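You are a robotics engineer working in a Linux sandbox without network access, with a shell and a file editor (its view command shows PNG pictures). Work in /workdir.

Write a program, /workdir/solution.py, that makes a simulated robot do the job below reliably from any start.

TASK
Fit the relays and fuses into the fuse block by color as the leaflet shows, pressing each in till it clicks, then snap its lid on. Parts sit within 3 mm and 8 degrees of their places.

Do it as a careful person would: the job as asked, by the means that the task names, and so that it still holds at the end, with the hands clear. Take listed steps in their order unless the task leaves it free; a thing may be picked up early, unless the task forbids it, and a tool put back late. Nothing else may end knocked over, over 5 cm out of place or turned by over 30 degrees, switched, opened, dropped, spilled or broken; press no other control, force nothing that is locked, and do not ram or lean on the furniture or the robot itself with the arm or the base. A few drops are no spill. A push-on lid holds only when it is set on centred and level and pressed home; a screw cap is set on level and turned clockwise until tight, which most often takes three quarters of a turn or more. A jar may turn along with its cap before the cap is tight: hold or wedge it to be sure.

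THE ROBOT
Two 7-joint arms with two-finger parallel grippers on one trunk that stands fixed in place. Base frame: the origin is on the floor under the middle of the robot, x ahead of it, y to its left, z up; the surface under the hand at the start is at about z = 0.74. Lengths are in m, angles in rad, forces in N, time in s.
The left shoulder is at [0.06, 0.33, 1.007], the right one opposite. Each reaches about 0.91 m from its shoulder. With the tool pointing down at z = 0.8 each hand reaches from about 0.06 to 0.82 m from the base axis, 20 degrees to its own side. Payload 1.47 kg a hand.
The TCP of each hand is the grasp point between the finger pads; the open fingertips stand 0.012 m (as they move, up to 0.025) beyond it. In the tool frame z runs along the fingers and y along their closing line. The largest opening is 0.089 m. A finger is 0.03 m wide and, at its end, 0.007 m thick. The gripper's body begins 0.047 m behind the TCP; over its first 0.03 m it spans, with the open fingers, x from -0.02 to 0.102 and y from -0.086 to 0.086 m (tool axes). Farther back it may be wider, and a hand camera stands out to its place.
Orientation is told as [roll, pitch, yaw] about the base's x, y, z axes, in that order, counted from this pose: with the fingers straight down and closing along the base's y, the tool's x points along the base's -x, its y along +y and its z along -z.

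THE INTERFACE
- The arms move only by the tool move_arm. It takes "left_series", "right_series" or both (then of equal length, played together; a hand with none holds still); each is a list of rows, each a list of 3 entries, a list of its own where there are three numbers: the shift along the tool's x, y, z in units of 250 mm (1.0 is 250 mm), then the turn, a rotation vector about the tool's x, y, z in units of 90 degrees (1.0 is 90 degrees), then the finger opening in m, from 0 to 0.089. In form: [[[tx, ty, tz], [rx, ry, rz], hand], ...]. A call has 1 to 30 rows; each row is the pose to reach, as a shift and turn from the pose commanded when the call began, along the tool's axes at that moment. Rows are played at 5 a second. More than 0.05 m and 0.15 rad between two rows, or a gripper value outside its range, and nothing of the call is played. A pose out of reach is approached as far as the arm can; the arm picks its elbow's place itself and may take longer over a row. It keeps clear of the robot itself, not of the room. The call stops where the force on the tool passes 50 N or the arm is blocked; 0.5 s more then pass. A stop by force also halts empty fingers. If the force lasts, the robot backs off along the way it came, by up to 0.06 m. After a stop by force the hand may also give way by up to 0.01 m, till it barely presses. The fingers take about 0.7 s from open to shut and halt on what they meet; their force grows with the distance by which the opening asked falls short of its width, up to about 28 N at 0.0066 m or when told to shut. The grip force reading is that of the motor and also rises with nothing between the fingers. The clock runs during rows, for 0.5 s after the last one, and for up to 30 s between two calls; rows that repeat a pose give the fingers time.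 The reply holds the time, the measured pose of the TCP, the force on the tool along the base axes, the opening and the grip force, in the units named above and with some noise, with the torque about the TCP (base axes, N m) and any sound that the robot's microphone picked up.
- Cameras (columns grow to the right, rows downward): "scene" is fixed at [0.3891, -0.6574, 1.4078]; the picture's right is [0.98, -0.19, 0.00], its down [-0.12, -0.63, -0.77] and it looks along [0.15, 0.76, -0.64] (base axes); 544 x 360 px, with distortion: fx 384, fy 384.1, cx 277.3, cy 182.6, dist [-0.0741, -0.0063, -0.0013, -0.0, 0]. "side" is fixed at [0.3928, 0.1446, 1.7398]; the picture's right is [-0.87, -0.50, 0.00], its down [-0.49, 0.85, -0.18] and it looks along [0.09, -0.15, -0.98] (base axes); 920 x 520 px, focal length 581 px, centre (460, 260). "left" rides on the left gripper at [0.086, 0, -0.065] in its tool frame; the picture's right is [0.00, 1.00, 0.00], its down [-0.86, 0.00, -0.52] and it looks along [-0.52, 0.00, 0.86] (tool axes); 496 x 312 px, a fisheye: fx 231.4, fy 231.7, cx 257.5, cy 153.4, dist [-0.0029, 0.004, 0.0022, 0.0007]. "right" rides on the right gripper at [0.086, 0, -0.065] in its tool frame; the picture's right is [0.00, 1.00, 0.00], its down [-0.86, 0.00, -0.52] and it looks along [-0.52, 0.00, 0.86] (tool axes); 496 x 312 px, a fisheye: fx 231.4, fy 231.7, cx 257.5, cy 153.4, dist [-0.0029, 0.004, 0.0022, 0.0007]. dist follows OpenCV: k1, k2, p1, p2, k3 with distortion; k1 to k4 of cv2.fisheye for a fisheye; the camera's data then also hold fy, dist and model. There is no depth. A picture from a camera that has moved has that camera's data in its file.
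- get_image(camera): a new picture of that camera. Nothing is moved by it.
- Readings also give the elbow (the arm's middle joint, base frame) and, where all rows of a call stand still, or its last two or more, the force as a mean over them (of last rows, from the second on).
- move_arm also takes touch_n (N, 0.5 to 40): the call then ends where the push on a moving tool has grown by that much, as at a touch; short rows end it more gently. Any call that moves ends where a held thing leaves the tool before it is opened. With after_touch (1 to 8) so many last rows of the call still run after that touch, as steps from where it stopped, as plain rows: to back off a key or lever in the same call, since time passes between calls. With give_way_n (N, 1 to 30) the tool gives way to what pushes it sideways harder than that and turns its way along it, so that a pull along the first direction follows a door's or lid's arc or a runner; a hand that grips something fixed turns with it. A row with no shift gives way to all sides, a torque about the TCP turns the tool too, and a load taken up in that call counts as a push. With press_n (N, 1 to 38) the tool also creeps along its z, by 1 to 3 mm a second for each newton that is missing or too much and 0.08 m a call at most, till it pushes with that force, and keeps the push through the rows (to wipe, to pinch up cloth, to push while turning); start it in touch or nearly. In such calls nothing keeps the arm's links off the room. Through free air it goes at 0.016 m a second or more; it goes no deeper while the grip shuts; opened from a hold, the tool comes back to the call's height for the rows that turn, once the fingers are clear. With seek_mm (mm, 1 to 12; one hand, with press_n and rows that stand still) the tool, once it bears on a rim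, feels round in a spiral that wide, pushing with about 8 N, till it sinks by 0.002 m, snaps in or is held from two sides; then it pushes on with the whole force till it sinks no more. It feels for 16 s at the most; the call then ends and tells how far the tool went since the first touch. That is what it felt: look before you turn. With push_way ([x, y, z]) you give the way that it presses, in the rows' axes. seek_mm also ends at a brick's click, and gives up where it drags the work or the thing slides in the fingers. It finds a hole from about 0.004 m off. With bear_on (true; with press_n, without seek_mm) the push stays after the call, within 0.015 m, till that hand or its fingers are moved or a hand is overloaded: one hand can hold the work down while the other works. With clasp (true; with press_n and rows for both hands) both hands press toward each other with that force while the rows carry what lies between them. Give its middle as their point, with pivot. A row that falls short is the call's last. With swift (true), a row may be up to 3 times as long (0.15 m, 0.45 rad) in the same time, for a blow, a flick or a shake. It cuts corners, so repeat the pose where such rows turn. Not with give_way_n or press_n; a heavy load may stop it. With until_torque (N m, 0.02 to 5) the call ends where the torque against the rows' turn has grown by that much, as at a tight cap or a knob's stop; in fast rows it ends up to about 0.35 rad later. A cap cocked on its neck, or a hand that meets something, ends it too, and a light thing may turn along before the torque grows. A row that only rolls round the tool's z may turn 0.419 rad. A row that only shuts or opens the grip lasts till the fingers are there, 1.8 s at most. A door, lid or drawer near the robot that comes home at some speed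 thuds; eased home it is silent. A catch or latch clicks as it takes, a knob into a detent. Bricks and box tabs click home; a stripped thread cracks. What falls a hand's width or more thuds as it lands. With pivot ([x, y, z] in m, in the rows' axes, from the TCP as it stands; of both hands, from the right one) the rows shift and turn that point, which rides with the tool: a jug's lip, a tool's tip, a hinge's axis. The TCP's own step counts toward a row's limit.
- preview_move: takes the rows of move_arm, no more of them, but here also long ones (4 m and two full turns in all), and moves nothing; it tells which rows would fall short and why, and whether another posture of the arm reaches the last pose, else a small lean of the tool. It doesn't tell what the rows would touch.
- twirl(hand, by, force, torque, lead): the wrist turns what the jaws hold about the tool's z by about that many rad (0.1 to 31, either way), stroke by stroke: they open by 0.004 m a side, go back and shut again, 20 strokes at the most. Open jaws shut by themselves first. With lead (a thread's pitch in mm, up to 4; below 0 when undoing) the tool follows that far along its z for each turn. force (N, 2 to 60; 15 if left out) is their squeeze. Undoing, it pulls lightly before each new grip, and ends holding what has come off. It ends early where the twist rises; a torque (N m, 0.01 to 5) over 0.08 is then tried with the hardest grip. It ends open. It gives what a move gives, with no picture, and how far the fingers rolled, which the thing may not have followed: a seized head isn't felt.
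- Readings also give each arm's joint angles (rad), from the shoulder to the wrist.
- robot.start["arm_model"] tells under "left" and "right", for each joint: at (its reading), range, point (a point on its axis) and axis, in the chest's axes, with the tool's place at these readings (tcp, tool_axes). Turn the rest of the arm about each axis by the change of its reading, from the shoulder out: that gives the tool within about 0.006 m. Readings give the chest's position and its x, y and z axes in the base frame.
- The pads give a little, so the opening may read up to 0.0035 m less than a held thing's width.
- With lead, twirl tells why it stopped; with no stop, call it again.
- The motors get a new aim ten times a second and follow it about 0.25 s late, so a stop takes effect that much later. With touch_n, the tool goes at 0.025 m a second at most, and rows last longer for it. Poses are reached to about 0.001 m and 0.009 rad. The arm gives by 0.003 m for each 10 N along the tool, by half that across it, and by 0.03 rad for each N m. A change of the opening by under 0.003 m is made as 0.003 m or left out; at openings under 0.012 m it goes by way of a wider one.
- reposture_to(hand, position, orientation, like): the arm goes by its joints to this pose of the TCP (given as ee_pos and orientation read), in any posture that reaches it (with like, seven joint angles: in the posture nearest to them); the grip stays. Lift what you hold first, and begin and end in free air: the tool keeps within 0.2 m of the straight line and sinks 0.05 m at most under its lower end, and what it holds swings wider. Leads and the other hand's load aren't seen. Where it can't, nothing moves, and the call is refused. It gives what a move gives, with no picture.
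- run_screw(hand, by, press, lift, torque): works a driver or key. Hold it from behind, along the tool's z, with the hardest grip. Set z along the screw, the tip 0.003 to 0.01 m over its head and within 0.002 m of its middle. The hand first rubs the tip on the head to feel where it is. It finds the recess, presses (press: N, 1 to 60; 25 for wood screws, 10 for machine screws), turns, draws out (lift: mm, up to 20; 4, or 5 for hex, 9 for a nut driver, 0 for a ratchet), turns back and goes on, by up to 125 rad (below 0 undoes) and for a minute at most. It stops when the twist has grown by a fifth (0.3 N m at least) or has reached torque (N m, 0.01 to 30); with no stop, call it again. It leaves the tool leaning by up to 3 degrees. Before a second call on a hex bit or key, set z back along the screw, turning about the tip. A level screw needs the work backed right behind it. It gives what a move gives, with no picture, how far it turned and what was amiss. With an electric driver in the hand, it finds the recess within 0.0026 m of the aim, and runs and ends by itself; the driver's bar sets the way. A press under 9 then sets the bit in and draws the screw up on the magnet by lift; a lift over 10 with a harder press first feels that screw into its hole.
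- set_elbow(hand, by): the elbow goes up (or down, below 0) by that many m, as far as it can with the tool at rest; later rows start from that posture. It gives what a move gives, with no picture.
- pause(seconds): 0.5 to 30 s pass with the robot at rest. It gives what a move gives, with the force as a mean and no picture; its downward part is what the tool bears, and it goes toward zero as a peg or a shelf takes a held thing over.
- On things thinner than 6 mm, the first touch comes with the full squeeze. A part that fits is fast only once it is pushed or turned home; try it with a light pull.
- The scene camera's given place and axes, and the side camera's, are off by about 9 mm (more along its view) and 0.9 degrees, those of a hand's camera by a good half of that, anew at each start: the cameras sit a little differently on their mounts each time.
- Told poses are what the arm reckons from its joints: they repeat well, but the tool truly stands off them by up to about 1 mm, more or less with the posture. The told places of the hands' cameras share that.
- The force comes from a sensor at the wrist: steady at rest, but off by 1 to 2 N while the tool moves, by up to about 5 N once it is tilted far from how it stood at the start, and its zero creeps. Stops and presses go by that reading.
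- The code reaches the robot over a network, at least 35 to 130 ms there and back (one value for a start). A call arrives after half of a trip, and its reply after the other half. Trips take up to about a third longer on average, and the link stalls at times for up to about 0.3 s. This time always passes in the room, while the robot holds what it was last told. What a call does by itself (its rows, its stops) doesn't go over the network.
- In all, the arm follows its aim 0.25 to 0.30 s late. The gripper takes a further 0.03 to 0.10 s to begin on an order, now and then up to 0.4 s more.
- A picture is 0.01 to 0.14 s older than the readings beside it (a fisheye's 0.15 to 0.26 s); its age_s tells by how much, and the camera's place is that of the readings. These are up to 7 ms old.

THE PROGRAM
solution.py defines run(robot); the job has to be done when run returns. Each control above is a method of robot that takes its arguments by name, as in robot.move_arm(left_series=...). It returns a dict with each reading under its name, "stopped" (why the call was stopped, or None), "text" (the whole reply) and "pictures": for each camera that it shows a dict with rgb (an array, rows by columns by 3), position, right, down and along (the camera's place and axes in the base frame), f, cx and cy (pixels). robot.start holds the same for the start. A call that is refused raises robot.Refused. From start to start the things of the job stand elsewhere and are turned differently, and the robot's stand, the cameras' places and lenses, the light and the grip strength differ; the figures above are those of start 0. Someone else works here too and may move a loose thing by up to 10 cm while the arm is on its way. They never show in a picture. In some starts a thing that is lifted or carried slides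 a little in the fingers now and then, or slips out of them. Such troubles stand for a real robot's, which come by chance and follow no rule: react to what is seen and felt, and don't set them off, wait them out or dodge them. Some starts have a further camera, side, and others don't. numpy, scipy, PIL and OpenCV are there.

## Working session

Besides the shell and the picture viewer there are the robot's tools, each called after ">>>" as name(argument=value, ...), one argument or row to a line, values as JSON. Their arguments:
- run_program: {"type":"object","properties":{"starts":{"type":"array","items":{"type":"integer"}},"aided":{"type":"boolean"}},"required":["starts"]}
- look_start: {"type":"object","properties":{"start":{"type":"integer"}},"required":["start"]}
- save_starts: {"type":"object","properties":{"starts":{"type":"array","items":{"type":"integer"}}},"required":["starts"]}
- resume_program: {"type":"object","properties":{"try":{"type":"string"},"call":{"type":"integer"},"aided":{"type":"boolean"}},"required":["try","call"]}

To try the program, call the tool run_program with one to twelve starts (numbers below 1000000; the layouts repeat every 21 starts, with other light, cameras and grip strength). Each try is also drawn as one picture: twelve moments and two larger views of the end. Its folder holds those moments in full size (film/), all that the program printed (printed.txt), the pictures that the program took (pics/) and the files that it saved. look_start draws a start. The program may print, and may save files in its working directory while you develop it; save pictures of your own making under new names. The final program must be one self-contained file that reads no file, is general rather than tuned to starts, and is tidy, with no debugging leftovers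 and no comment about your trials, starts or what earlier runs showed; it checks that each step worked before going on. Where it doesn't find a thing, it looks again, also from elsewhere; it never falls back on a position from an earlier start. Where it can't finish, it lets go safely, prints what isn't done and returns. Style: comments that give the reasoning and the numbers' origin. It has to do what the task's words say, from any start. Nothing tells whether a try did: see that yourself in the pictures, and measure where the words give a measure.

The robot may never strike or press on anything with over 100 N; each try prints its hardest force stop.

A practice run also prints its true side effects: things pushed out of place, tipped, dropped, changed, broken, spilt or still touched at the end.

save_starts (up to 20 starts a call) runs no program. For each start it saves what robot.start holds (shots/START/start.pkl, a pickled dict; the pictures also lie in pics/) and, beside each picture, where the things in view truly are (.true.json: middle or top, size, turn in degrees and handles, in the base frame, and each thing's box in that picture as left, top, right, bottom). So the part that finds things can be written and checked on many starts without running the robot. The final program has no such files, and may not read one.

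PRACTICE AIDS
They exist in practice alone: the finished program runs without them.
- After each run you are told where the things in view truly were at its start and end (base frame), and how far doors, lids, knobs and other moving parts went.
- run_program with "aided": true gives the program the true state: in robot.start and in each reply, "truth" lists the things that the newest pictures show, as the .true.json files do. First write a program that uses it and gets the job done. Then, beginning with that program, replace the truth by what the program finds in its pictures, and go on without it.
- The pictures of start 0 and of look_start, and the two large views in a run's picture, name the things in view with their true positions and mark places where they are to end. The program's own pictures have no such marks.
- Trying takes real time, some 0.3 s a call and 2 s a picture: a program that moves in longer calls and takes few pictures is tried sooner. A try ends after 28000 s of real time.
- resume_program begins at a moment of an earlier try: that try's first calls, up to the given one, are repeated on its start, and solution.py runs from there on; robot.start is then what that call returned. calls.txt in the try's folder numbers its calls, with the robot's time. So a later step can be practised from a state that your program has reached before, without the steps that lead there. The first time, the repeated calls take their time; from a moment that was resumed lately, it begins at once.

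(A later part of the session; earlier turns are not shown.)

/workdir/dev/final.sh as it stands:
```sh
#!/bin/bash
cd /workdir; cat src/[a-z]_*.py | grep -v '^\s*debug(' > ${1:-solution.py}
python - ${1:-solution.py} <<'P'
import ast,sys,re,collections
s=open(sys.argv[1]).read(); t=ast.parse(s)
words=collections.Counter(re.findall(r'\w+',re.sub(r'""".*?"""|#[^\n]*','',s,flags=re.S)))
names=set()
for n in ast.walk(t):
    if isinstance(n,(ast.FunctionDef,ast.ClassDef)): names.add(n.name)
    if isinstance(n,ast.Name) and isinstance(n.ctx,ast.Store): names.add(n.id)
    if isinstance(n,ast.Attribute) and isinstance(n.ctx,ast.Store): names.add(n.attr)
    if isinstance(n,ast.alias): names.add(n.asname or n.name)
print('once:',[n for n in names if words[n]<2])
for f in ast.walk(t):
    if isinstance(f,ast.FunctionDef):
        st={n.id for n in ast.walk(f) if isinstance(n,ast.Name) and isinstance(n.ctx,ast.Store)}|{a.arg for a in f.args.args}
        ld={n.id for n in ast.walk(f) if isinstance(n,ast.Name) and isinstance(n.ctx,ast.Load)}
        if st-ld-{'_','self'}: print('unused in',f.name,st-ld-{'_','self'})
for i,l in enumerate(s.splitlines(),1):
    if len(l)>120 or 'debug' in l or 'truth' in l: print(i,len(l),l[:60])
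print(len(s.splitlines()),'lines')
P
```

```bash
cd /workdir && dev/final.sh && cp solution.py dev/final_054.py && rm -rf /tmp/src_054 && cp -r src /tmp/src_054 && diff dev/final_048.py solution.py; sed -n 1,40p solution.py
```

```text
once: ['run']
unused in plan {'layer'}
2428 lines
104a105,110
> def away_from(b, point):
>     """The level direction in which a point lies off an upright box; zero for a point over it."""
>     at, half = apply(inv(b[0]), point[None])[0, :2], b[1][:2]
>     return b[0][:3, :2] @ unit(at - np.clip(at, -half, half))
> 
> 
186a193
> UNDER_LEDGE = box((-59, 59), (-119, 119), (-30, -9))
503a511
>         self.earlier = None     # a Sight from the same place, to be compared with
755a764,776
>         if view.earlier is not None:
>             self.expected *= self.sameness(view.earlier)
> 
>     def sameness(self, earlier):
>         """How much likelier an earlier sight makes each pixel: tenfold if it looks as it did, a tenth if it
>         has changed for no known reason. That shows a part even against a thing of its own colour."""
>         points = self.pose[:3, 3] + self.view.eye.rays @ self.pose[:3, :3].T * self.depth[..., None]
>         at = earlier.view.project(points)
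>         alike = (self.depth > 0) & (np.abs(lookup(earlier.depth, at) - self.depth) < 8 * MM)
>         now, then = (np.log(blurred(sight.view.rgb, 1.0).mean(-1) + 8) for sight in (self, earlier))
>         change = now - lookup(then, at)
>         change = blurred((change - np.median(change[alike])) ** 2, 1.0)
>         return np.where(alike, 0.1 + 10 * np.exp(-change / (2 * 0.08 ** 2)), 1)
1063a1085
>     Its body looks alike from many sides, so at last the blades are tried on each of its faces.
1065c1087
<     outline, rng = OUTLINES[part.shape], np.random.default_rng(0)
---
>     outline, middle, rng = OUTLINES[part.shape], part.shape.body[0], np.random.default_rng(0)
1067c1089
<                  Rotation.from_quat(rng.normal(size=(3000, 4))).as_matrix()) @ inv(part.shape.body[0])
---
>                  Rotation.from_quat(rng.normal(size=(3000, 4))).as_matrix()) @ inv(middle)
1073c1095,1098
<     return Part(part.kind, fits[0][1], fits[0][0] - 0.08)
---
>     turned = fits[0][1] @ middle @ pose(R=Rotation.create_group("O").as_matrix()) @ inv(middle)
>     score, T = max((outline.refine(sights, part.kind, T, np.eye(3), spread, 1.0, rounds=5) for T in turned),
>                    key=lambda fit: fit[0])
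>     return Part(part.kind, T, score - 0.08)
1213a1239,1241
>     def full(self):
>         return len(self.seated) == len(SOCKETS)
> 
1221c1249
<         if len(self.seated) == len(SOCKETS):
---
>         if self.full():
1258a1287,1304
>     def find_on_block(self, views):
>         """A black relay that has dropped on the black block shows only against earlier sights of the block.
> 
>         Its likeness then peaks at 0.35 or more, up to 20 mm aside because of its shadows, and it scores
>         from 0.3 up. Other views can neither confirm nor rule it out, which a score of -1 stands for.
>         """
>         sights, points = self.sights(views), self.grid + (BLOCK_HEIGHT + 0.02) * EZ
>         seen = gaussian_filter(plan(sights, ["black"], points)[0], 2)
>         seen *= footprint(placed(self.block, [BLOCK_BODY]), self.grid)
>         point = points[np.unravel_index(seen.argmax(), seen.shape)]
>         if seen.max() < 0.2:
>             return
>         starts = pose(point + 0.013 * np.array([0 * EX, EX, -EX, EY, -EY])) @ inv(BIG_RELAY.body[0])
>         part = max((tumbled(clearest(sights, point, 6), Part("black", T)) for T in starts), key=lambda p: p.score)
>         if part.score > 0.25:
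>             part.score, part.studied = -1.0, True
>             self.add(part)
> 
1336a1383
>         self.first_views, self.first_known = {}, []     # of the empty block, and what stood around it then
1447c1494,1495
<             views += self.calibrate(hand) + self.overlook(hand)
---
>             self.first_views[hand] = self.calibrate(hand)
>             views += self.first_views[hand] + self.overlook(hand)
1452a1501,1512
>         self.first_known = self.table.known()
> 
>     def revisit(self, hand):
>         """Views of the block from where it was first seen, each with what was seen then."""
>         views = []
>         for first in self.first_views[hand]:
>             self.arms.opening[hand] = min(first.gap, OPEN)
>             if self.arms.route(hand, first.tool, self.obstacles()) is not None:
>                 self.go(hand, first.tool)
>                 views.append(self.picture(hand))
>                 views[-1].earlier = Sight(first, self.first_known)
>         return views
1493,1494c1553,1554
<         """Looks for what has gone astray: round the point, over the whole table, and at last from
<         near by at whatever bears some likeness to a missing part."""
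---
>         """Looks for what has gone astray: round the point, over the whole table, on the block, and
>         at last from near by at whatever bears some likeness to a missing part."""
1507a1568,1569
>         if "black" in table.missing() and not done():
>             table.find_on_block(self.revisit(self.nearer(self.block[:3, 3])))
1582c1644
<     def best(self, thing, hand, use, worth):
---
>     def best(self, thing, hand, use, worth, shift=None):
1584c1646,1647
<         return Plan(thing, self.holds[k], hand, use, worth[k], self.room[k], min(OPEN, self.width + 2 * self.play[k]))
---
>         opening = min(OPEN, self.width + 2 * self.play[k])
>         return Plan(thing, self.holds[k], hand, use, worth[k], self.room[k], opening, shift)
1599c1662
<     """One hold by one hand, and what it is for: to 'fit', 'pass' on, 'move' or 'drag' the thing."""
---
>     """One hold by one hand, and what it is for: to 'fit', 'pass' on, 'move', 'drag' or 'shove' the thing."""
1703,1704c1766,1768
< def plan_lid(table, failures):
<     """The best grasp over the middle of the lid's handle, by a hand that also reaches the block with it."""
---
> def plan_lid(table, failures, use="fit", shift=0 * EX):
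>     """The best grasp over the middle of the lid's handle, by a hand that also reaches the block with it.
>     It has to do as well after a shift of the lid."""
1706c1770,1771
<     for grasps in Grasps.all(lid, table.height, table.obstacles("lid") + lid.boxes[:1]):
---
>     obstacles = table.obstacles("lid") + lid.boxes[:1] + placed(pose(-shift), table.tall())
>     for grasps in Grasps.all(lid, table.height, obstacles):
1710,1711c1775,1777
<             reached = np.all([in_reach(hand, moved(T, rise * EZ), 0.008) for T in (tools, homes)
<                               for rise in (0, 0.08)], 0) & reaches(hand, tools, table.ceiling)
---
>             places = np.array([tools, moved(tools, shift), homes])
>             reached = (in_reach(hand, places, 0.008) & in_reach(hand, moved(places, 0.08 * EZ), 0.008)).all(0)
>             reached &= reaches(hand, places[:2], table.ceiling).all(0)
1714c1780
<             plans.append(grasps.best(lid, hand, "fit", worth))
---
>             plans.append(grasps.best(lid, hand, use, worth, shift))
1717a1784,1796
> def plan_shove(table, part, failures):
>     """For a part that the lid hems in: the lid is slid back by up to a finger's width, if its way is clear."""
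>     if table.lid is None or gaps(part.boxes, placed(table.lid, LID_BOXES)).min() > 0.02:
>         return None
>     away = -away_from(placed(table.lid, LID_BOXES)[0], part.centre)
>     for shift in np.outer([0.03, 0.022, 0.015, 0.008], away) if away.any() else ():
>         if gaps(placed(moved(table.lid, shift), LID_BOXES), table.obstacles("lid")).min() > 3 * MM:
>             plan = plan_lid(table, failures, "shove", shift)
>             if plan is not None:
>                 return plan
>     return None
> 
> 
1739c1818
<         if any(thing is not None and thing.shape is LID for thing in (part, self.held[hand])):
---
>         if self.table.full():       # from then on only the lid is handled
1811a1891,1897
>     def approach_lid(self, plan):
>         table = self.table
>         if not table.confirm_lid([self.hover(plan)]):
>             table.lid = None
>             raise self.lost("the lid is not where it was", plan.thing.centre)
>         plan.thing.pose, table.lid = table.lid, None
> 
1818c1904
<     def take(self, plan):
---
>     def grip(self, plan):
1832,1833c1918,1923
<         with self.watching(hand):
<             self.rise(hand)
---
> 
>     def take(self, plan):
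>         self.grip(plan)
>         with self.watching(plan.hand):
>             self.draw_out(plan)
>             self.rise(plan.hand)
1836a1927,1943
>     def draw_out(self, plan):
>         """What lies against the block would catch under its ledge, so it is drawn away and lifted gently."""
>         hand, arms, (body, nook) = plan.hand, self.arms, placed(self.block, [BLOCK_BODY, UNDER_LEDGE])
>         away, zero = away_from(body, plan.thing.centre), arms.force(hand)
>         if away.any() and gaps(placed(arms.tool(hand), arms.boxes(hand)), [nook]).min() < 3 * MM:
>             for _ in range(3):
>                 arms.straight(hand, moved(arms.tool(hand), 5 * MM * away), touch_n=10.0)
>                 if not arms.straight(hand, moved(arms.tool(hand), BLOCK_HEIGHT * EZ), touch_n=10.0):
>                     break
>                 arms.relax(hand, zero)
> 
>     def shove(self, plan):
>         """Slides the lid along the table by its handle. It is left to be looked for, with its neighbours."""
>         self.grip(plan)
>         self.arms.straight(plan.hand, moved(self.arms.tool(plan.hand), plan.shift + 1 * MM * EZ), touch_n=10.0)
>         self.let_go(plan.hand, 5 * MM)
> 
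2178,2179c2285,2288
<         """What to do next for a part of this kind: take it, or first get it or a neighbour clear."""
<         table = self.table
---
>         """What to do next for a part of this kind: take it, or first get it or a neighbour clear.
>         One that has dropped on the block goes before its twin, whose socket it may cover. If it
>         can't be made out where it lies, it is first put on the bare table."""
>         table, collars = self.table, placed(self.block, BLOCK_BOXES[3:])
2181c2290,2291
<         plan = best_of(plan_part(table, part, home, self.failures) for part in parts)
---
>         parts = [part for part in parts if gaps(part.boxes, collars).min() < 8 * MM] or parts
>         plan = best_of(plan_part(table, part, home if part.score > 0 else None, self.failures) for part in parts)
2185,2186c2295,2297
<             plan = best_of([plan] + [plan_part(table, other, None, self.failures) for other in table.parts
<                                      if other.kind != kind and gaps(other.boxes, parts[0].boxes).min() < 0.02])
---
>             plan = best_of([plan, plan_shove(table, parts[0], self.failures)]
>                            + [plan_part(table, other, None, self.failures) for other in table.parts
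>                               if other.kind != kind and gaps(other.boxes, parts[0].boxes).min() < 0.02])
2208a2320,2323
>             if plan.use == "shove":
>                 self.approach_lid(plan)
>                 self.shove(plan)
>                 continue
2231,2234c2346
<         if not table.confirm_lid([self.hover(plan)]):
<             table.lid = None
<             raise self.lost("it is not where it was", plan.thing.centre)
<         plan.thing.pose, table.lid = table.lid, None
---
>         self.approach_lid(plan)
"""Fits the relays and fuses into the fuse block as the leaflet shows, then snaps its lid on.

1. Looking round. The hand cameras find the block and calibrate themselves on its sockets. Models
   of the parts, the lid, the holder strips and the leaflet are then fitted to views from all round.
2. Fitting. A part can only be pushed home when it is held by its head. One that stands in a strip
   is taken so at once; one that lies is picked up by one hand and passed to the other. Where there
   is no room for that, it is first slid clear or laid on a free spot.
3. Closing. The lid is measured in the hand, set on and pressed home.

Each step is checked: a place by a last look, a hold by the jaws' opening, a seat by its click.
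Whatever has been moved or has slipped from the fingers is searched for anew.
"""

import contextlib
import functools
import itertools
import re

import cv2
import numpy as np
from scipy.ndimage import gaussian_filter
from scipy.optimize import least_squares
from scipy.spatial.transform import Rotation

MM = 1e-3
HANDS = ("left", "right")
SIDE = {"left": 1.0, "right": -1.0}
OTHER = {"left": "right", "right": "left"}
EX, EY, EZ = np.eye(3)


# ---------------------------------------------------------------- geometry
# A pose is a 4 x 4 matrix; most helpers also take stacks of them.

def pose(p=(0, 0, 0), R=None):
    p = np.asarray(p, float)
    R = np.eye(3) if R is None else np.asarray(R, float)
    T = np.zeros(np.broadcast_shapes(p.shape[:-1], R.shape[:-2]) + (4, 4))
    T[..., :3, :3], T[..., :3, 3], T[..., 3, 3] = R, p, 1
    return T
```

>>> run_program(
  starts=[183,184,185,186,187,188,189,190],
)

```text
start 183: the program ran to its end; ended at 3120 s after 1842 calls; force stops 0; side effects: big relay2 on the floor; picture: runs/054_start183/film.png
truly, at the start (base frame, m): red fuse middle [0.749, 0.027, 0.744], turned 96.0 degrees; yellow fuse middle [0.502, 0.041, 0.744], turned -67.0 degrees; blue fuse middle [0.801, 0.107, 0.744], turned -130.0 degrees; green fuse middle [0.603, 0.085, 0.762], turned 0.0 degrees; brown fuse middle [0.461, -0.151, 0.744], turned 151.0 degrees; orange fuse middle [0.678, 0.023, 0.744], turned -41.0 degrees; white fuse middle [0.73, 0.148, 0.744], turned 143.0 degrees; black relay middle [0.62, -0.463, 0.754], turned 141.0 degrees; grey relay middle [0.49, -0.247, 0.754], turned 97.0 degrees; black relay middle [0.414, -0.364, 0.754], turned -138.0 degrees; purple relay middle [0.745, -0.426, 0.748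], turned -64.0 degrees; teal relay middle [0.595, -0.408, 0.748], turned -174.0 degrees; fuse block lid middle [0.761, -0.149, 0.767], turned 89.0 degrees; decoy wing middle [0.516, 0.45, 0.759], turned -180.0 degrees
truly, at the end (base frame, m): red fuse middle [0.561, -0.036, 0.775], turned 90.0 degrees; yellow fuse middle [0.561, -0.064, 0.775], turned 90.0 degrees; blue fuse middle [0.561, -0.092, 0.775], turned -90.0 degrees; green fuse middle [0.561, -0.12, 0.775], turned 90.0 degrees; brown fuse middle [0.561, -0.148, 0.775], turned -90.0 degrees; orange fuse middle [0.561, -0.176, 0.775], turned 90.0 degrees; white fuse middle [0.561, -0.204, 0.775], turned 90.0 degrees; black relay middle [0.615, -0.13, 0.777], turned 90.0 degrees; grey relay middle [0.529, 0.497, 0.014], turned 99.0 degrees; black relay middle [0.615, -0.038, 0.777], turned -90.0 degrees; purple relay middle [0.615, -0.172, 0.777], turned 90.0 degrees; teal relay middle [0.615, -0.208, 0.777], turned 90.0 degrees; fuse block lid middle [0.761, -0.149, 0.767], turned 89.0 degrees; decoy wing middle [0.516, 0.45, 0.759], turned -180.0 degrees; spacer sleeve middle [0.553, -0.54, 0.751], turned -90.0 degrees; main gear middle [0.553, -0.615, 0.744], turned -90.0 degrees
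grey part: it slipped out of the right hand
grey part: it is nowhere to be seen
grey part: it is nowhere to be seen
grey part: it is nowhere to be seen
grey part: it is nowhere to be seen
grey part: it is nowhere to be seen
grey part: it is nowhere to be seen
grey part: it is nowhere to be seen
black part: it slipped out of the left hand
red part: the left hand was stopped on its way: stopped in row 10 (left hand): the held thing left the tool; the commanded pose is now the measured one
grey part: it is nowhere to be seen
grey part: it is nowhere to be seen
grey part: it is nowhere to be seen
grey part: it is nowhere to be seen
Not done: the grey part is not fitted; the lid is not on

start 184: the program ran to its end; ended at 1479 s after 894 calls; force stops 0; side effects: none; picture: runs/054_start184/film.png
truly, at the start (base frame, m): red fuse middle [0.685, 0.357, 0.744], turned 145.0 degrees; yellow fuse middle [0.591, 0.378, 0.744], turned -66.0 degrees; blue fuse middle [0.736, 0.34, 0.744], turned -166.0 degrees; green fuse middle [0.549, 0.338, 0.744], turned -124.0 degrees; brown fuse middle [0.471, 0.275, 0.744], turned 73.0 degrees; orange fuse middle [0.63, 0.377, 0.744], turned -177.0 degrees; white fuse middle [0.832, 0.354, 0.744], turned -143.0 degrees; black relay middle [0.701, -0.125, 0.764], turned 0.0 degrees; grey relay middle [0.473, 0.028, 0.754], turned -69.0 degrees; black relay middle [0.447, -0.047, 0.754], turned 28.0 degrees; purple relay middle [0.759, -0.068, 0.748], turned -68.0 degrees; teal relay middle [0.645, -0.069, 0.748], turned 62.0 degrees; fuse block lid middle [0.716, 0.089, 0.767], turned -88.0 degrees; spacer sleeve middle [0.553, -0.34, 0.751], turned -90.0 degrees; carbon drag washer middle [0.63, -0.343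, 0.761], turned -90.0 degrees; knurled handle nut middle [0.708, -0.335, 0.746], turned -90.0 degrees
truly, at the end (base frame, m): red fuse middle [0.561, 0.164, 0.775], turned 90.0 degrees; yellow fuse middle [0.561, 0.136, 0.775], turned -90.0 degrees; blue fuse middle [0.561, 0.108, 0.775], turned -90.0 degrees; green fuse middle [0.561, 0.08, 0.775], turned -90.0 degrees; brown fuse middle [0.561, 0.052, 0.775], turned -90.0 degrees; orange fuse middle [0.561, 0.024, 0.775], turned 90.0 degrees; white fuse middle [0.561, -0.004, 0.775], turned -90.0 degrees; black relay middle [0.615, 0.07, 0.777], turned -90.0 degrees; grey relay middle [0.615, 0.116, 0.777], turned 90.0 degrees; black relay middle [0.615, 0.162, 0.777], turned -90.0 degrees; purple relay middle [0.615, 0.028, 0.777], turned -90.0 degrees; fuse block lid middle [0.59, 0.08, 0.791], turned -90.0 degrees; main gear middle [0.553, -0.415, 0.744], turned -90.0 degrees; spacer sleeve middle [0.553, -0.34, 0.751], turned -90.0 degrees; decoy wing middle [0.516, 0.65, 0.759], turned -180.0 degrees; steel drag washer middle [0.63, -0.407, 0.761], turned -90.0 degrees
All parts are fitted and the lid is snapped on.

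start 185: the program ran to its end; ended at 1281 s after 821 calls; force stops 0; side effects: none; picture: runs/054_start185/film.png
truly, at the start (base frame, m): red fuse middle [0.672, 0.135, 0.744], turned -62.0 degrees; yellow fuse middle [0.529, 0.117, 0.749], turned 101.0 degrees; blue fuse middle [0.713, 0.185, 0.762], turned 0.0 degrees; green fuse middle [0.553, 0.185, 0.762], turned 0.0 degrees; brown fuse middle [0.372, 0.08, 0.744], turned 11.0 degrees; orange fuse middle [0.608, 0.134, 0.744], turned -51.0 degrees; white fuse middle [0.773, 0.228, 0.744], turned 63.0 degrees; black relay middle [0.626, -0.171, 0.754], turned -153.0 degrees; grey relay middle [0.633, -0.287, 0.754], turned 179.0 degrees; black relay middle [0.375, -0.063, 0.754], turned 76.0 degrees; purple relay middle [0.718, -0.17, 0.748], turned 163.0 degrees; teal relay middle [0.561, -0.29, 0.748], turned -65.0 degrees; fuse block lid middle [0.694, -0.013, 0.767], turned -85.0 degrees; spacer sleeve middle [0.503, -0.44, 0.751], turned -90.0 degrees; carbon drag washer middle [0.58, -0.443, 0.761], turned -90.0 degrees; decoy wing middle [0.466, 0.55, 0.759], turned -180.0 degrees
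truly, at the end (base frame, m): red fuse middle [0.511, 0.064, 0.775], turned -90.0 degrees; yellow fuse middle [0.511, 0.036, 0.775], turned -90.0 degrees; blue fuse middle [0.511, 0.008, 0.775], turned 90.0 degrees; green fuse middle [0.511, -0.02, 0.775], turned 90.0 degrees; brown fuse middle [0.511, -0.048, 0.775], turned 90.0 degrees; orange fuse middle [0.511, -0.076, 0.775], turned -89.0 degrees; white fuse middle [0.511, -0.104, 0.775], turned 90.0 degrees; black relay middle [0.565, -0.03, 0.777], turned 90.0 degrees; grey relay middle [0.565, 0.016, 0.777], turned -90.0 degrees; black relay middle [0.565, 0.062, 0.777], turned -90.0 degrees; purple relay middle [0.565, -0.072, 0.777], turned -90.0 degrees; teal relay middle [0.565, -0.108, 0.777], turned -90.0 degrees; fuse block lid middle [0.54, -0.02, 0.791], turned -90.0 degrees; decoy wing middle [0.466, 0.55, 0.759], turned -180.0 degrees; spacer sleeve middle [0.503, -0.44, 0.751], turned -90.0 degrees; main gear middle [0.503, -0.515, 0.744], turned -90.0 degrees
All parts are fitted and the lid is snapped on.

start 186: the program ran to its end; ended at 1211 s after 767 calls; force stops 0; side effects: none; picture: runs/054_start186/film.png
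truly, at the start (base frame, m): red fuse middle [0.632, 0.244, 0.744], turned -86.0 degrees; yellow fuse middle [0.555, 0.217, 0.748], turned 27.0 degrees; blue fuse middle [0.681, 0.353, 0.744], turned -28.0 degrees; green fuse middle [0.572, 0.353, 0.744], turned 7.0 degrees; brown fuse middle [0.427, 0.211, 0.744], turned 33.0 degrees; orange fuse middle [0.593, 0.285, 0.762], turned 0.0 degrees; white fuse middle [0.739, 0.346, 0.744], turned -93.0 degrees; black relay middle [0.599, -0.075, 0.754], turned 45.0 degrees; grey relay middle [0.535, -0.125, 0.764], turned 0.0 degrees; black relay middle [0.396, -0.065, 0.754], turned -54.0 degrees; purple relay middle [0.716, -0.206, 0.748], turned 67.0 degrees; teal relay middle [0.593, -0.125, 0.764], turned 0.0 degrees; fuse block lid middle [0.684, 0.086, 0.767], turned -86.0 degrees; spacer sleeve middle [0.503, -0.34, 0.751], turned -90.0 degrees
truly, at the end (base frame, m): red fuse middle [0.511, 0.164, 0.775], turned 89.0 degrees; yellow fuse middle [0.511, 0.136, 0.775], turned 90.0 degrees; blue fuse middle [0.511, 0.108, 0.775], turned 89.0 degrees; green fuse middle [0.511, 0.08, 0.775], turned 90.0 degrees; brown fuse middle [0.511, 0.052, 0.775], turned 90.0 degrees; orange fuse middle [0.511, 0.024, 0.775], turned 90.0 degrees; white fuse middle [0.511, -0.004, 0.775], turned 90.0 degrees; black relay middle [0.565, 0.07, 0.777], turned -90.0 degrees; grey relay middle [0.565, 0.116, 0.777], turned -90.0 degrees; purple relay middle [0.565, 0.028, 0.777], turned -90.0 degrees; teal relay middle [0.565, -0.008, 0.777], turned 90.0 degrees; fuse block lid middle [0.54, 0.08, 0.791], turned -90.0 degrees; main gear middle [0.503, -0.415, 0.744], turned -90.0 degrees; spacer sleeve middle [0.503, -0.34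, 0.751], turned -90.0 degrees; steel drag washer middle [0.58, -0.407, 0.761], turned -90.0 degrees; decoy wing middle [0.466, 0.65, 0.759], turned -180.0 degrees
All parts are fitted and the lid is snapped on.

start 187: the program ran to its end; ended at 1394 s after 863 calls; force stops 0; side effects: none; picture: runs/054_start187/film.png
truly, at the start (base frame, m): red fuse middle [0.664, 0.056, 0.744], turned -179.0 degrees; yellow fuse middle [0.525, 0.303, 0.744], turned 5.0 degrees; blue fuse middle [0.663, 0.287, 0.744], turned 41.0 degrees; green fuse middle [0.634, 0.184, 0.744], turned 111.0 degrees; brown fuse middle [0.42, 0.131, 0.744], turned -48.0 degrees; orange fuse middle [0.643, 0.235, 0.762], turned 0.0 degrees; white fuse middle [0.753, 0.181, 0.744], turned 50.0 degrees; black relay middle [0.613, -0.231, 0.754], turned 154.0 degrees; grey relay middle [0.479, -0.03, 0.754], turned 56.0 degrees; black relay middle [0.415, -0.107, 0.754], turned 127.0 degrees; purple relay middle [0.77, -0.133, 0.748], turned -46.0 degrees; teal relay middle [0.657, -0.103, 0.748], turned 1.0 degrees; fuse block lid middle [0.754, 0.027, 0.767], turned -89.0 degrees; spacer sleeve middle [0.553, -0.39, 0.751], turned -90.0 degrees; carbon drag washer middle [0.63, -0.393, 0.761], turned -90.0 degrees; main gear middle [0.553, -0.465, 0.744], turned -90.0 degrees
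truly, at the end (base frame, m): red fuse middle [0.561, 0.114, 0.775], turned 90.0 degrees; yellow fuse middle [0.561, 0.086, 0.775], turned 90.0 degrees; blue fuse middle [0.561, 0.058, 0.776], turned 90.0 degrees; green fuse middle [0.561, 0.03, 0.775], turned -90.0 degrees; brown fuse middle [0.561, 0.002, 0.775], turned 90.0 degrees; orange fuse middle [0.561, -0.026, 0.775], turned 90.0 degrees; white fuse middle [0.561, -0.054, 0.775], turned -90.0 degrees; black relay middle [0.615, 0.02, 0.777], turned -90.0 degrees; grey relay middle [0.615, 0.066, 0.777], turned -90.0 degrees; black relay middle [0.615, 0.112, 0.777], turned -90.0 degrees; purple relay middle [0.615, -0.022, 0.777], turned -90.0 degrees; teal relay middle [0.615, -0.058, 0.777], turned -90.0 degrees; fuse block lid middle [0.59, 0.03, 0.791], turned -90.0 degrees; spacer sleeve middle [0.553, -0.39, 0.751], turned -90.0 degrees; main gear middle [0.553, -0.465, 0.744], turned -90.0 degrees; decoy wing middle [0.516, 0.6, 0.759], turned -180.0 degrees
All parts are fitted and the lid is snapped on.

start 188: the program ran to its end; ended at 1454 s after 920 calls; force stops 0; side effects: none; picture: runs/054_start188/film.png
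truly, at the start (base frame, m): red fuse middle [0.668, 0.245, 0.744], turned 97.0 degrees; yellow fuse middle [0.523, 0.119, 0.748], turned 90.0 degrees; blue fuse middle [0.652, 0.107, 0.744], turned 40.0 degrees; green fuse middle [0.551, 0.142, 0.744], turned 154.0 degrees; brown fuse middle [0.349, 0.053, 0.744], turned 153.0 degrees; orange fuse middle [0.565, 0.235, 0.744], turned -14.0 degrees; white fuse middle [0.722, 0.113, 0.744], turned -39.0 degrees; black relay middle [0.622, -0.353, 0.754], turned 176.0 degrees; grey relay middle [0.535, -0.225, 0.764], turned 0.0 degrees; black relay middle [0.565, -0.283, 0.754], turned 0.0 degrees; purple relay middle [0.704, -0.343, 0.748], turned -164.0 degrees; teal relay middle [0.6, -0.164, 0.748], turned 23.0 degrees; fuse block lid middle [0.706, -0.057, 0.767], turned -86.0 degrees; spacer sleeve middle [0.503, -0.44, 0.751], turned -90.0 degrees; carbon drag washer middle [0.58, -0.443, 0.761], turned -90.0 degrees
truly, at the end (base frame, m): red fuse middle [0.511, 0.064, 0.775], turned 90.0 degrees; yellow fuse middle [0.511, 0.036, 0.775], turned 90.0 degrees; blue fuse middle [0.511, 0.008, 0.775], turned 90.0 degrees; green fuse middle [0.511, -0.02, 0.776], turned -90.0 degrees; brown fuse middle [0.511, -0.048, 0.775], turned 90.0 degrees; orange fuse middle [0.511, -0.076, 0.775], turned -90.0 degrees; white fuse middle [0.511, -0.104, 0.775], turned 90.0 degrees; black relay middle [0.565, -0.03, 0.777], turned -90.0 degrees; grey relay middle [0.565, 0.016, 0.777], turned -90.0 degrees; black relay middle [0.565, 0.062, 0.777], turned -90.0 degrees; purple relay middle [0.565, -0.072, 0.777], turned -90.0 degrees; teal relay middle [0.565, -0.108, 0.777], turned -90.0 degrees; fuse block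 lid middle [0.54, -0.02, 0.791], turned -90.0 degrees; decoy wing middle [0.466, 0.55, 0.759], turned -180.0 degrees; spacer sleeve middle [0.503, -0.44, 0.751], turned -90.0 degrees; main gear middle [0.503, -0.515, 0.744], turned -90.0 degrees
black part: the fingers got no proper hold
green part: the left hand was stopped on its way: stopped in row 16 (left hand): the held thing left the tool; the commanded pose is now the measured one
red part: it slipped out of the left hand
All parts are fitted and the lid is snapped on.

start 189: the program ran to its end; ended at 1300 s after 789 calls; force stops 0; side effects: none; picture: runs/054_start189/film.png
truly, at the start (base frame, m): red fuse middle [0.633, 0.235, 0.762], turned 0.0 degrees; yellow fuse middle [0.455, 0.097, 0.744], turned 133.0 degrees; blue fuse middle [0.647, 0.313, 0.744], turned 99.0 degrees; green fuse middle [0.553, 0.235, 0.762], turned 0.0 degrees; brown fuse middle [0.332, 0.065, 0.744], turned 141.0 degrees; orange fuse middle [0.611, 0.163, 0.744], turned 48.0 degrees; white fuse middle [0.728, 0.181, 0.744], turned -176.0 degrees; black relay middle [0.672, -0.282, 0.754], turned -45.0 degrees; grey relay middle [0.577, -0.294, 0.754], turned -8.0 degrees; black relay middle [0.506, -0.249, 0.754], turned -10.0 degrees; purple relay middle [0.735, -0.245, 0.748], turned 6.0 degrees; teal relay middle [0.449, -0.035, 0.748], turned -111.0 degrees; fuse block lid middle [0.7, 0.03, 0.767], turned -90.0 degrees
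truly, at the end (base frame, m): red fuse middle [0.511, 0.114, 0.775], turned 90.0 degrees; yellow fuse middle [0.511, 0.086, 0.776], turned -90.0 degrees; blue fuse middle [0.511, 0.058, 0.775], turned 90.0 degrees; green fuse middle [0.511, 0.03, 0.775], turned 90.0 degrees; orange fuse middle [0.511, -0.026, 0.775], turned -90.0 degrees; white fuse middle [0.511, -0.054, 0.775], turned 90.0 degrees; black relay middle [0.565, 0.02, 0.777], turned -90.0 degrees; grey relay middle [0.565, 0.066, 0.777], turned -90.0 degrees; black relay middle [0.565, 0.112, 0.777], turned -90.0 degrees; purple relay middle [0.565, -0.022, 0.777], turned -90.0 degrees; teal relay middle [0.565, -0.058, 0.777], turned -90.0 degrees; fuse block lid middle [0.54, 0.03, 0.791], turned -90.0 degrees; main gear middle [0.503, -0.465, 0.744], turned -90.0 degrees; spacer sleeve middle [0.503, -0.39, 0.751], turned -90.0 degrees; decoy wing middle [0.466, 0.6, 0.759], turned 180.0 degrees; steel drag washer middle [0.58, -0.457, 0.761], turned -90.0 degrees
black part: the fingers got no proper hold
All parts are fitted and the lid is snapped on.

start 190: the program ran to its end; ended at 1486 s after 911 calls; force stops 0; side effects: none; picture: runs/054_start190/film.png
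truly, at the start (base frame, m): red fuse middle [0.697, 0.196, 0.744], turned 168.0 degrees; yellow fuse middle [0.404, 0.098, 0.744], turned 19.0 degrees; blue fuse middle [0.755, 0.189, 0.744], turned 65.0 degrees; green fuse middle [0.524, 0.164, 0.748], turned 151.0 degrees; brown fuse middle [0.312, 0.131, 0.744], turned -169.0 degrees; orange fuse middle [0.613, 0.127, 0.744], turned -62.0 degrees; white fuse middle [0.639, 0.188, 0.744], turned -102.0 degrees; black relay middle [0.612, -0.275, 0.754], turned 87.0 degrees; grey relay middle [0.47, -0.249, 0.754], turned -162.0 degrees; black relay middle [0.343, -0.165, 0.754], turned 43.0 degrees; purple relay middle [0.757, -0.263, 0.748], turned 2.0 degrees; teal relay middle [0.633, -0.211, 0.748], turned 6.0 degrees; fuse block lid middle [0.7, 0.03, 0.767], turned -90.0 degrees; spacer sleeve middle [0.503, -0.39, 0.751], turned -90.0 degrees; carbon drag washer middle [0.58, -0.393, 0.761], turned -90.0 degrees; main gear middle [0.503, -0.465, 0.744], turned -90.0 degrees
truly, at the end (base frame, m): red fuse middle [0.511, 0.114, 0.775], turned 90.0 degrees; yellow fuse middle [0.511, 0.086, 0.775], turned -90.0 degrees; blue fuse middle [0.511, 0.058, 0.775], turned 90.0 degrees; green fuse middle [0.511, 0.03, 0.775], turned -90.0 degrees; brown fuse middle [0.511, 0.002, 0.775], turned 90.0 degrees; orange fuse middle [0.511, -0.026, 0.775], turned -89.0 degrees; white fuse middle [0.511, -0.054, 0.775], turned 90.0 degrees; black relay middle [0.565, 0.02, 0.777], turned -90.0 degrees; grey relay middle [0.565, 0.066, 0.777], turned 90.0 degrees; black relay middle [0.565, 0.112, 0.777], turned -90.0 degrees; purple relay middle [0.565, -0.022, 0.777], turned -90.0 degrees; teal relay middle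 [0.565, -0.058, 0.777], turned 90.0 degrees; fuse block lid middle [0.54, 0.03, 0.791], turned -90.0 degrees; main gear middle [0.503, -0.465, 0.744], turned -90.0 degrees; spacer sleeve middle [0.503, -0.39, 0.751], turned -90.0 degrees; decoy wing middle [0.466, 0.6, 0.759], turned -180.0 degrees
yellow part: it slipped out of the left hand
All parts are fitted and the lid is snapped on.
```

```bash
cd /workdir; cmp solution.py dev/final_054.py && echo same; ls runs | tail -12; cat runs/054_start183/printed.txt; head -60 runs/054_start183/calls.txt; ls runs/054_start183/pics | head -40
```

```text
same
053_start1020
053_start1025
053_start1034
053_start1035
054_start183
054_start184
054_start185
054_start186
054_start187
054_start188
054_start189
054_start190
grey part: it slipped out of the right hand
grey part: it is nowhere to be seen
grey part: it is nowhere to be seen
grey part: it is nowhere to be seen
grey part: it is nowhere to be seen
grey part: it is nowhere to be seen
grey part: it is nowhere to be seen
grey part: it is nowhere to be seen
black part: it slipped out of the left hand
red part: the left hand was stopped on its way: stopped in row 10 (left hand): the held thing left the tool; the commanded pose is now the measured one
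grey part: it is nowhere to be seen
grey part: it is nowhere to be seen
grey part: it is nowhere to be seen
grey part: it is nowhere to be seen
Not done: the grey part is not fitted; the lid is not on
1 8.9 s move_arm
2 10.9 s move_arm
3 11.8 s set_elbow
4 14.6 s move_arm
5 15.4 s move_arm
6 15.4 s get_image
7 17.0 s move_arm
8 17.7 s move_arm
9 17.8 s get_image
10 20.9 s move_arm
11 21.7 s move_arm
12 21.8 s get_image
13 24.1 s move_arm
14 24.9 s move_arm
15 24.9 s get_image
16 27.1 s move_arm
17 28.1 s set_elbow
18 28.8 s move_arm
19 28.9 s get_image
20 30.4 s move_arm
21 31.4 s set_elbow
22 32.2 s move_arm
23 32.2 s get_image
24 33.8 s move_arm
25 34.8 s set_elbow
26 35.6 s move_arm
27 35.6 s get_image
28 39.0 s move_arm
29 39.8 s move_arm
30 39.8 s get_image
31 48.4 s move_arm
32 49.2 s move_arm
33 49.2 s get_image
34 51.6 s move_arm
35 52.5 s set_elbow
36 53.2 s move_arm
37 53.3 s get_image
38 56.6 s move_arm
39 57.4 s move_arm
40 57.5 s get_image
41 60.8 s move_arm
42 61.6 s move_arm
43 61.6 s get_image
44 64.0 s move_arm
45 64.8 s move_arm
46 64.8 s get_image
47 66.8 s move_arm
48 67.5 s move_arm
49 67.6 s get_image
50 71.8 s move_arm
51 72.8 s set_elbow
52 77.5 s move_arm
53 78.8 s move_arm
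54 79.6 s move_arm
55 79.7 s get_image
56 81.2 s move_arm
57 82.0 s move_arm
58 82.0 s get_image
59 85.2 s move_arm
60 86.3 s set_elbow
000_left.json
000_left.png
000_right.json
000_right.png
000_scene.json
000_scene.png
000_side.json
000_side.png
008_left.json
008_left.png
011_left.json
011_left.png
015_left.json
015_left.png
018_left.json
018_left.png
023_left.json
023_left.png
028_left.json
028_left.png
032_left.json
032_left.png
036_left.json
036_left.png
040_left.json
040_left.png
044_left.json
044_left.png
048_left.json
048_left.png
051_left.json
051_left.png
055_left.json
055_left.png
058_left.json
058_left.png
066_right.json
066_right.png
069_right.json
069_right.png
```

```bash
cd /workdir; wc -l solution.py src/*; cat dev/prelid.py dev/contact.py
```

```text
  2428 solution.py
   146 src/a_geometry.py
    87 src/b_things.py
   222 src/c_arms.py
    85 src/d_cameras.py
   147 src/e_block.py
   222 src/f_fitting.py
   469 src/g_search.py
   205 src/h_scene.py
   222 src/i_grasps.py
   363 src/j_handling.py
   286 src/k_job.py
  4882 total
import cv2,glob,numpy as np,sys
rows=[]
for run in sys.argv[1:]:
    f=sorted(glob.glob(f'/workdir/runs/{run}/pics/*.png'),key=lambda f:int(f.split('/')[-1].split('_')[0]))[-4:]
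    ims=[]
    for x in f:
        im=cv2.resize(cv2.imread(x),(496,312)); cv2.putText(im,run[-3:]+' '+x.split('/')[-1],(5,20),0,0.6,(0,255,255),2); ims.append(im)
    rows.append(np.hstack(ims))
cv2.imwrite('/tmp/m.png',np.vstack(rows))
import cv2,glob,numpy as np,sys
f=sorted(glob.glob(f'/workdir/runs/{sys.argv[1]}/pics/*.png'),key=lambda f:int(f.split('/')[-1].split('_')[0]))
n=int(sys.argv[3])
f=[x for x in f if int(x.split('/')[-1].split('_')[0])>=int(sys.argv[2])][:n]
ims=[]
for x in f:
    im=cv2.resize(cv2.imread(x),(496,312)); cv2.putText(im,x.split('/')[-1],(5,20),0,0.6,(0,255,255),2); ims.append(im)
while len(ims)%4: ims.append(0*ims[0])
cv2.imwrite('/tmp/m.png',np.vstack([np.hstack(ims[i:i+4]) for i in range(0,len(ims),4)]))
```

```bash
cd /workdir; sed -n 56,110p runs/054_start183/calls.txt; python dev/contact.py 054_start183 58 12; ls runs/054_start183; ls runs/054_start183/film
```

```text
56 81.2 s move_arm
57 82.0 s move_arm
58 82.0 s get_image
59 85.2 s move_arm
60 86.3 s set_elbow
61 87.1 s move_arm
62 87.1 s get_image
63 89.5 s move_arm
64 90.2 s move_arm
65 90.3 s get_image
66 92.7 s move_arm
67 93.5 s set_elbow
68 94.3 s move_arm
69 94.3 s get_image
70 95.9 s move_arm
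71 96.6 s move_arm
72 96.7 s get_image
73 98.2 s move_arm
74 99.1 s set_elbow
75 99.9 s move_arm
76 99.9 s get_image
77 103.3 s move_arm
78 104.3 s set_elbow
79 105.0 s move_arm
80 105.1 s get_image
81 113.5 s move_arm
82 114.5 s set_elbow
83 115.3 s move_arm
84 115.3 s get_image
85 117.7 s move_arm
86 118.5 s move_arm
87 118.5 s get_image
88 121.9 s move_arm
89 122.7 s move_arm
90 122.7 s get_image
91 126.1 s move_arm
92 126.9 s set_elbow
93 127.7 s move_arm
94 127.7 s get_image
95 130.3 s move_arm
96 131.1 s move_arm
97 131.1 s get_image
98 133.3 s move_arm
99 134.0 s move_arm
100 134.1 s get_image
101 166.2 s move_arm
102 167.1 s set_elbow
103 167.9 s move_arm
104 167.9 s get_image
105 169.1 s move_arm
106 170.0 s move_arm
107 171.0 s move_arm
108 174.3 s move_arm
109 175.2 s move_arm
110 176.2 s move_arm
calls.txt
film
film.png
pics
printed.txt
solution.py
00_0s.png
01_57s.png
02_113s.png
03_256s.png
04_462s.png
05_708s.png
06_1037s.png
07_1285s.png
08_1590s.png
09_2060s.png
10_2534s.png
11_3120s.png
```

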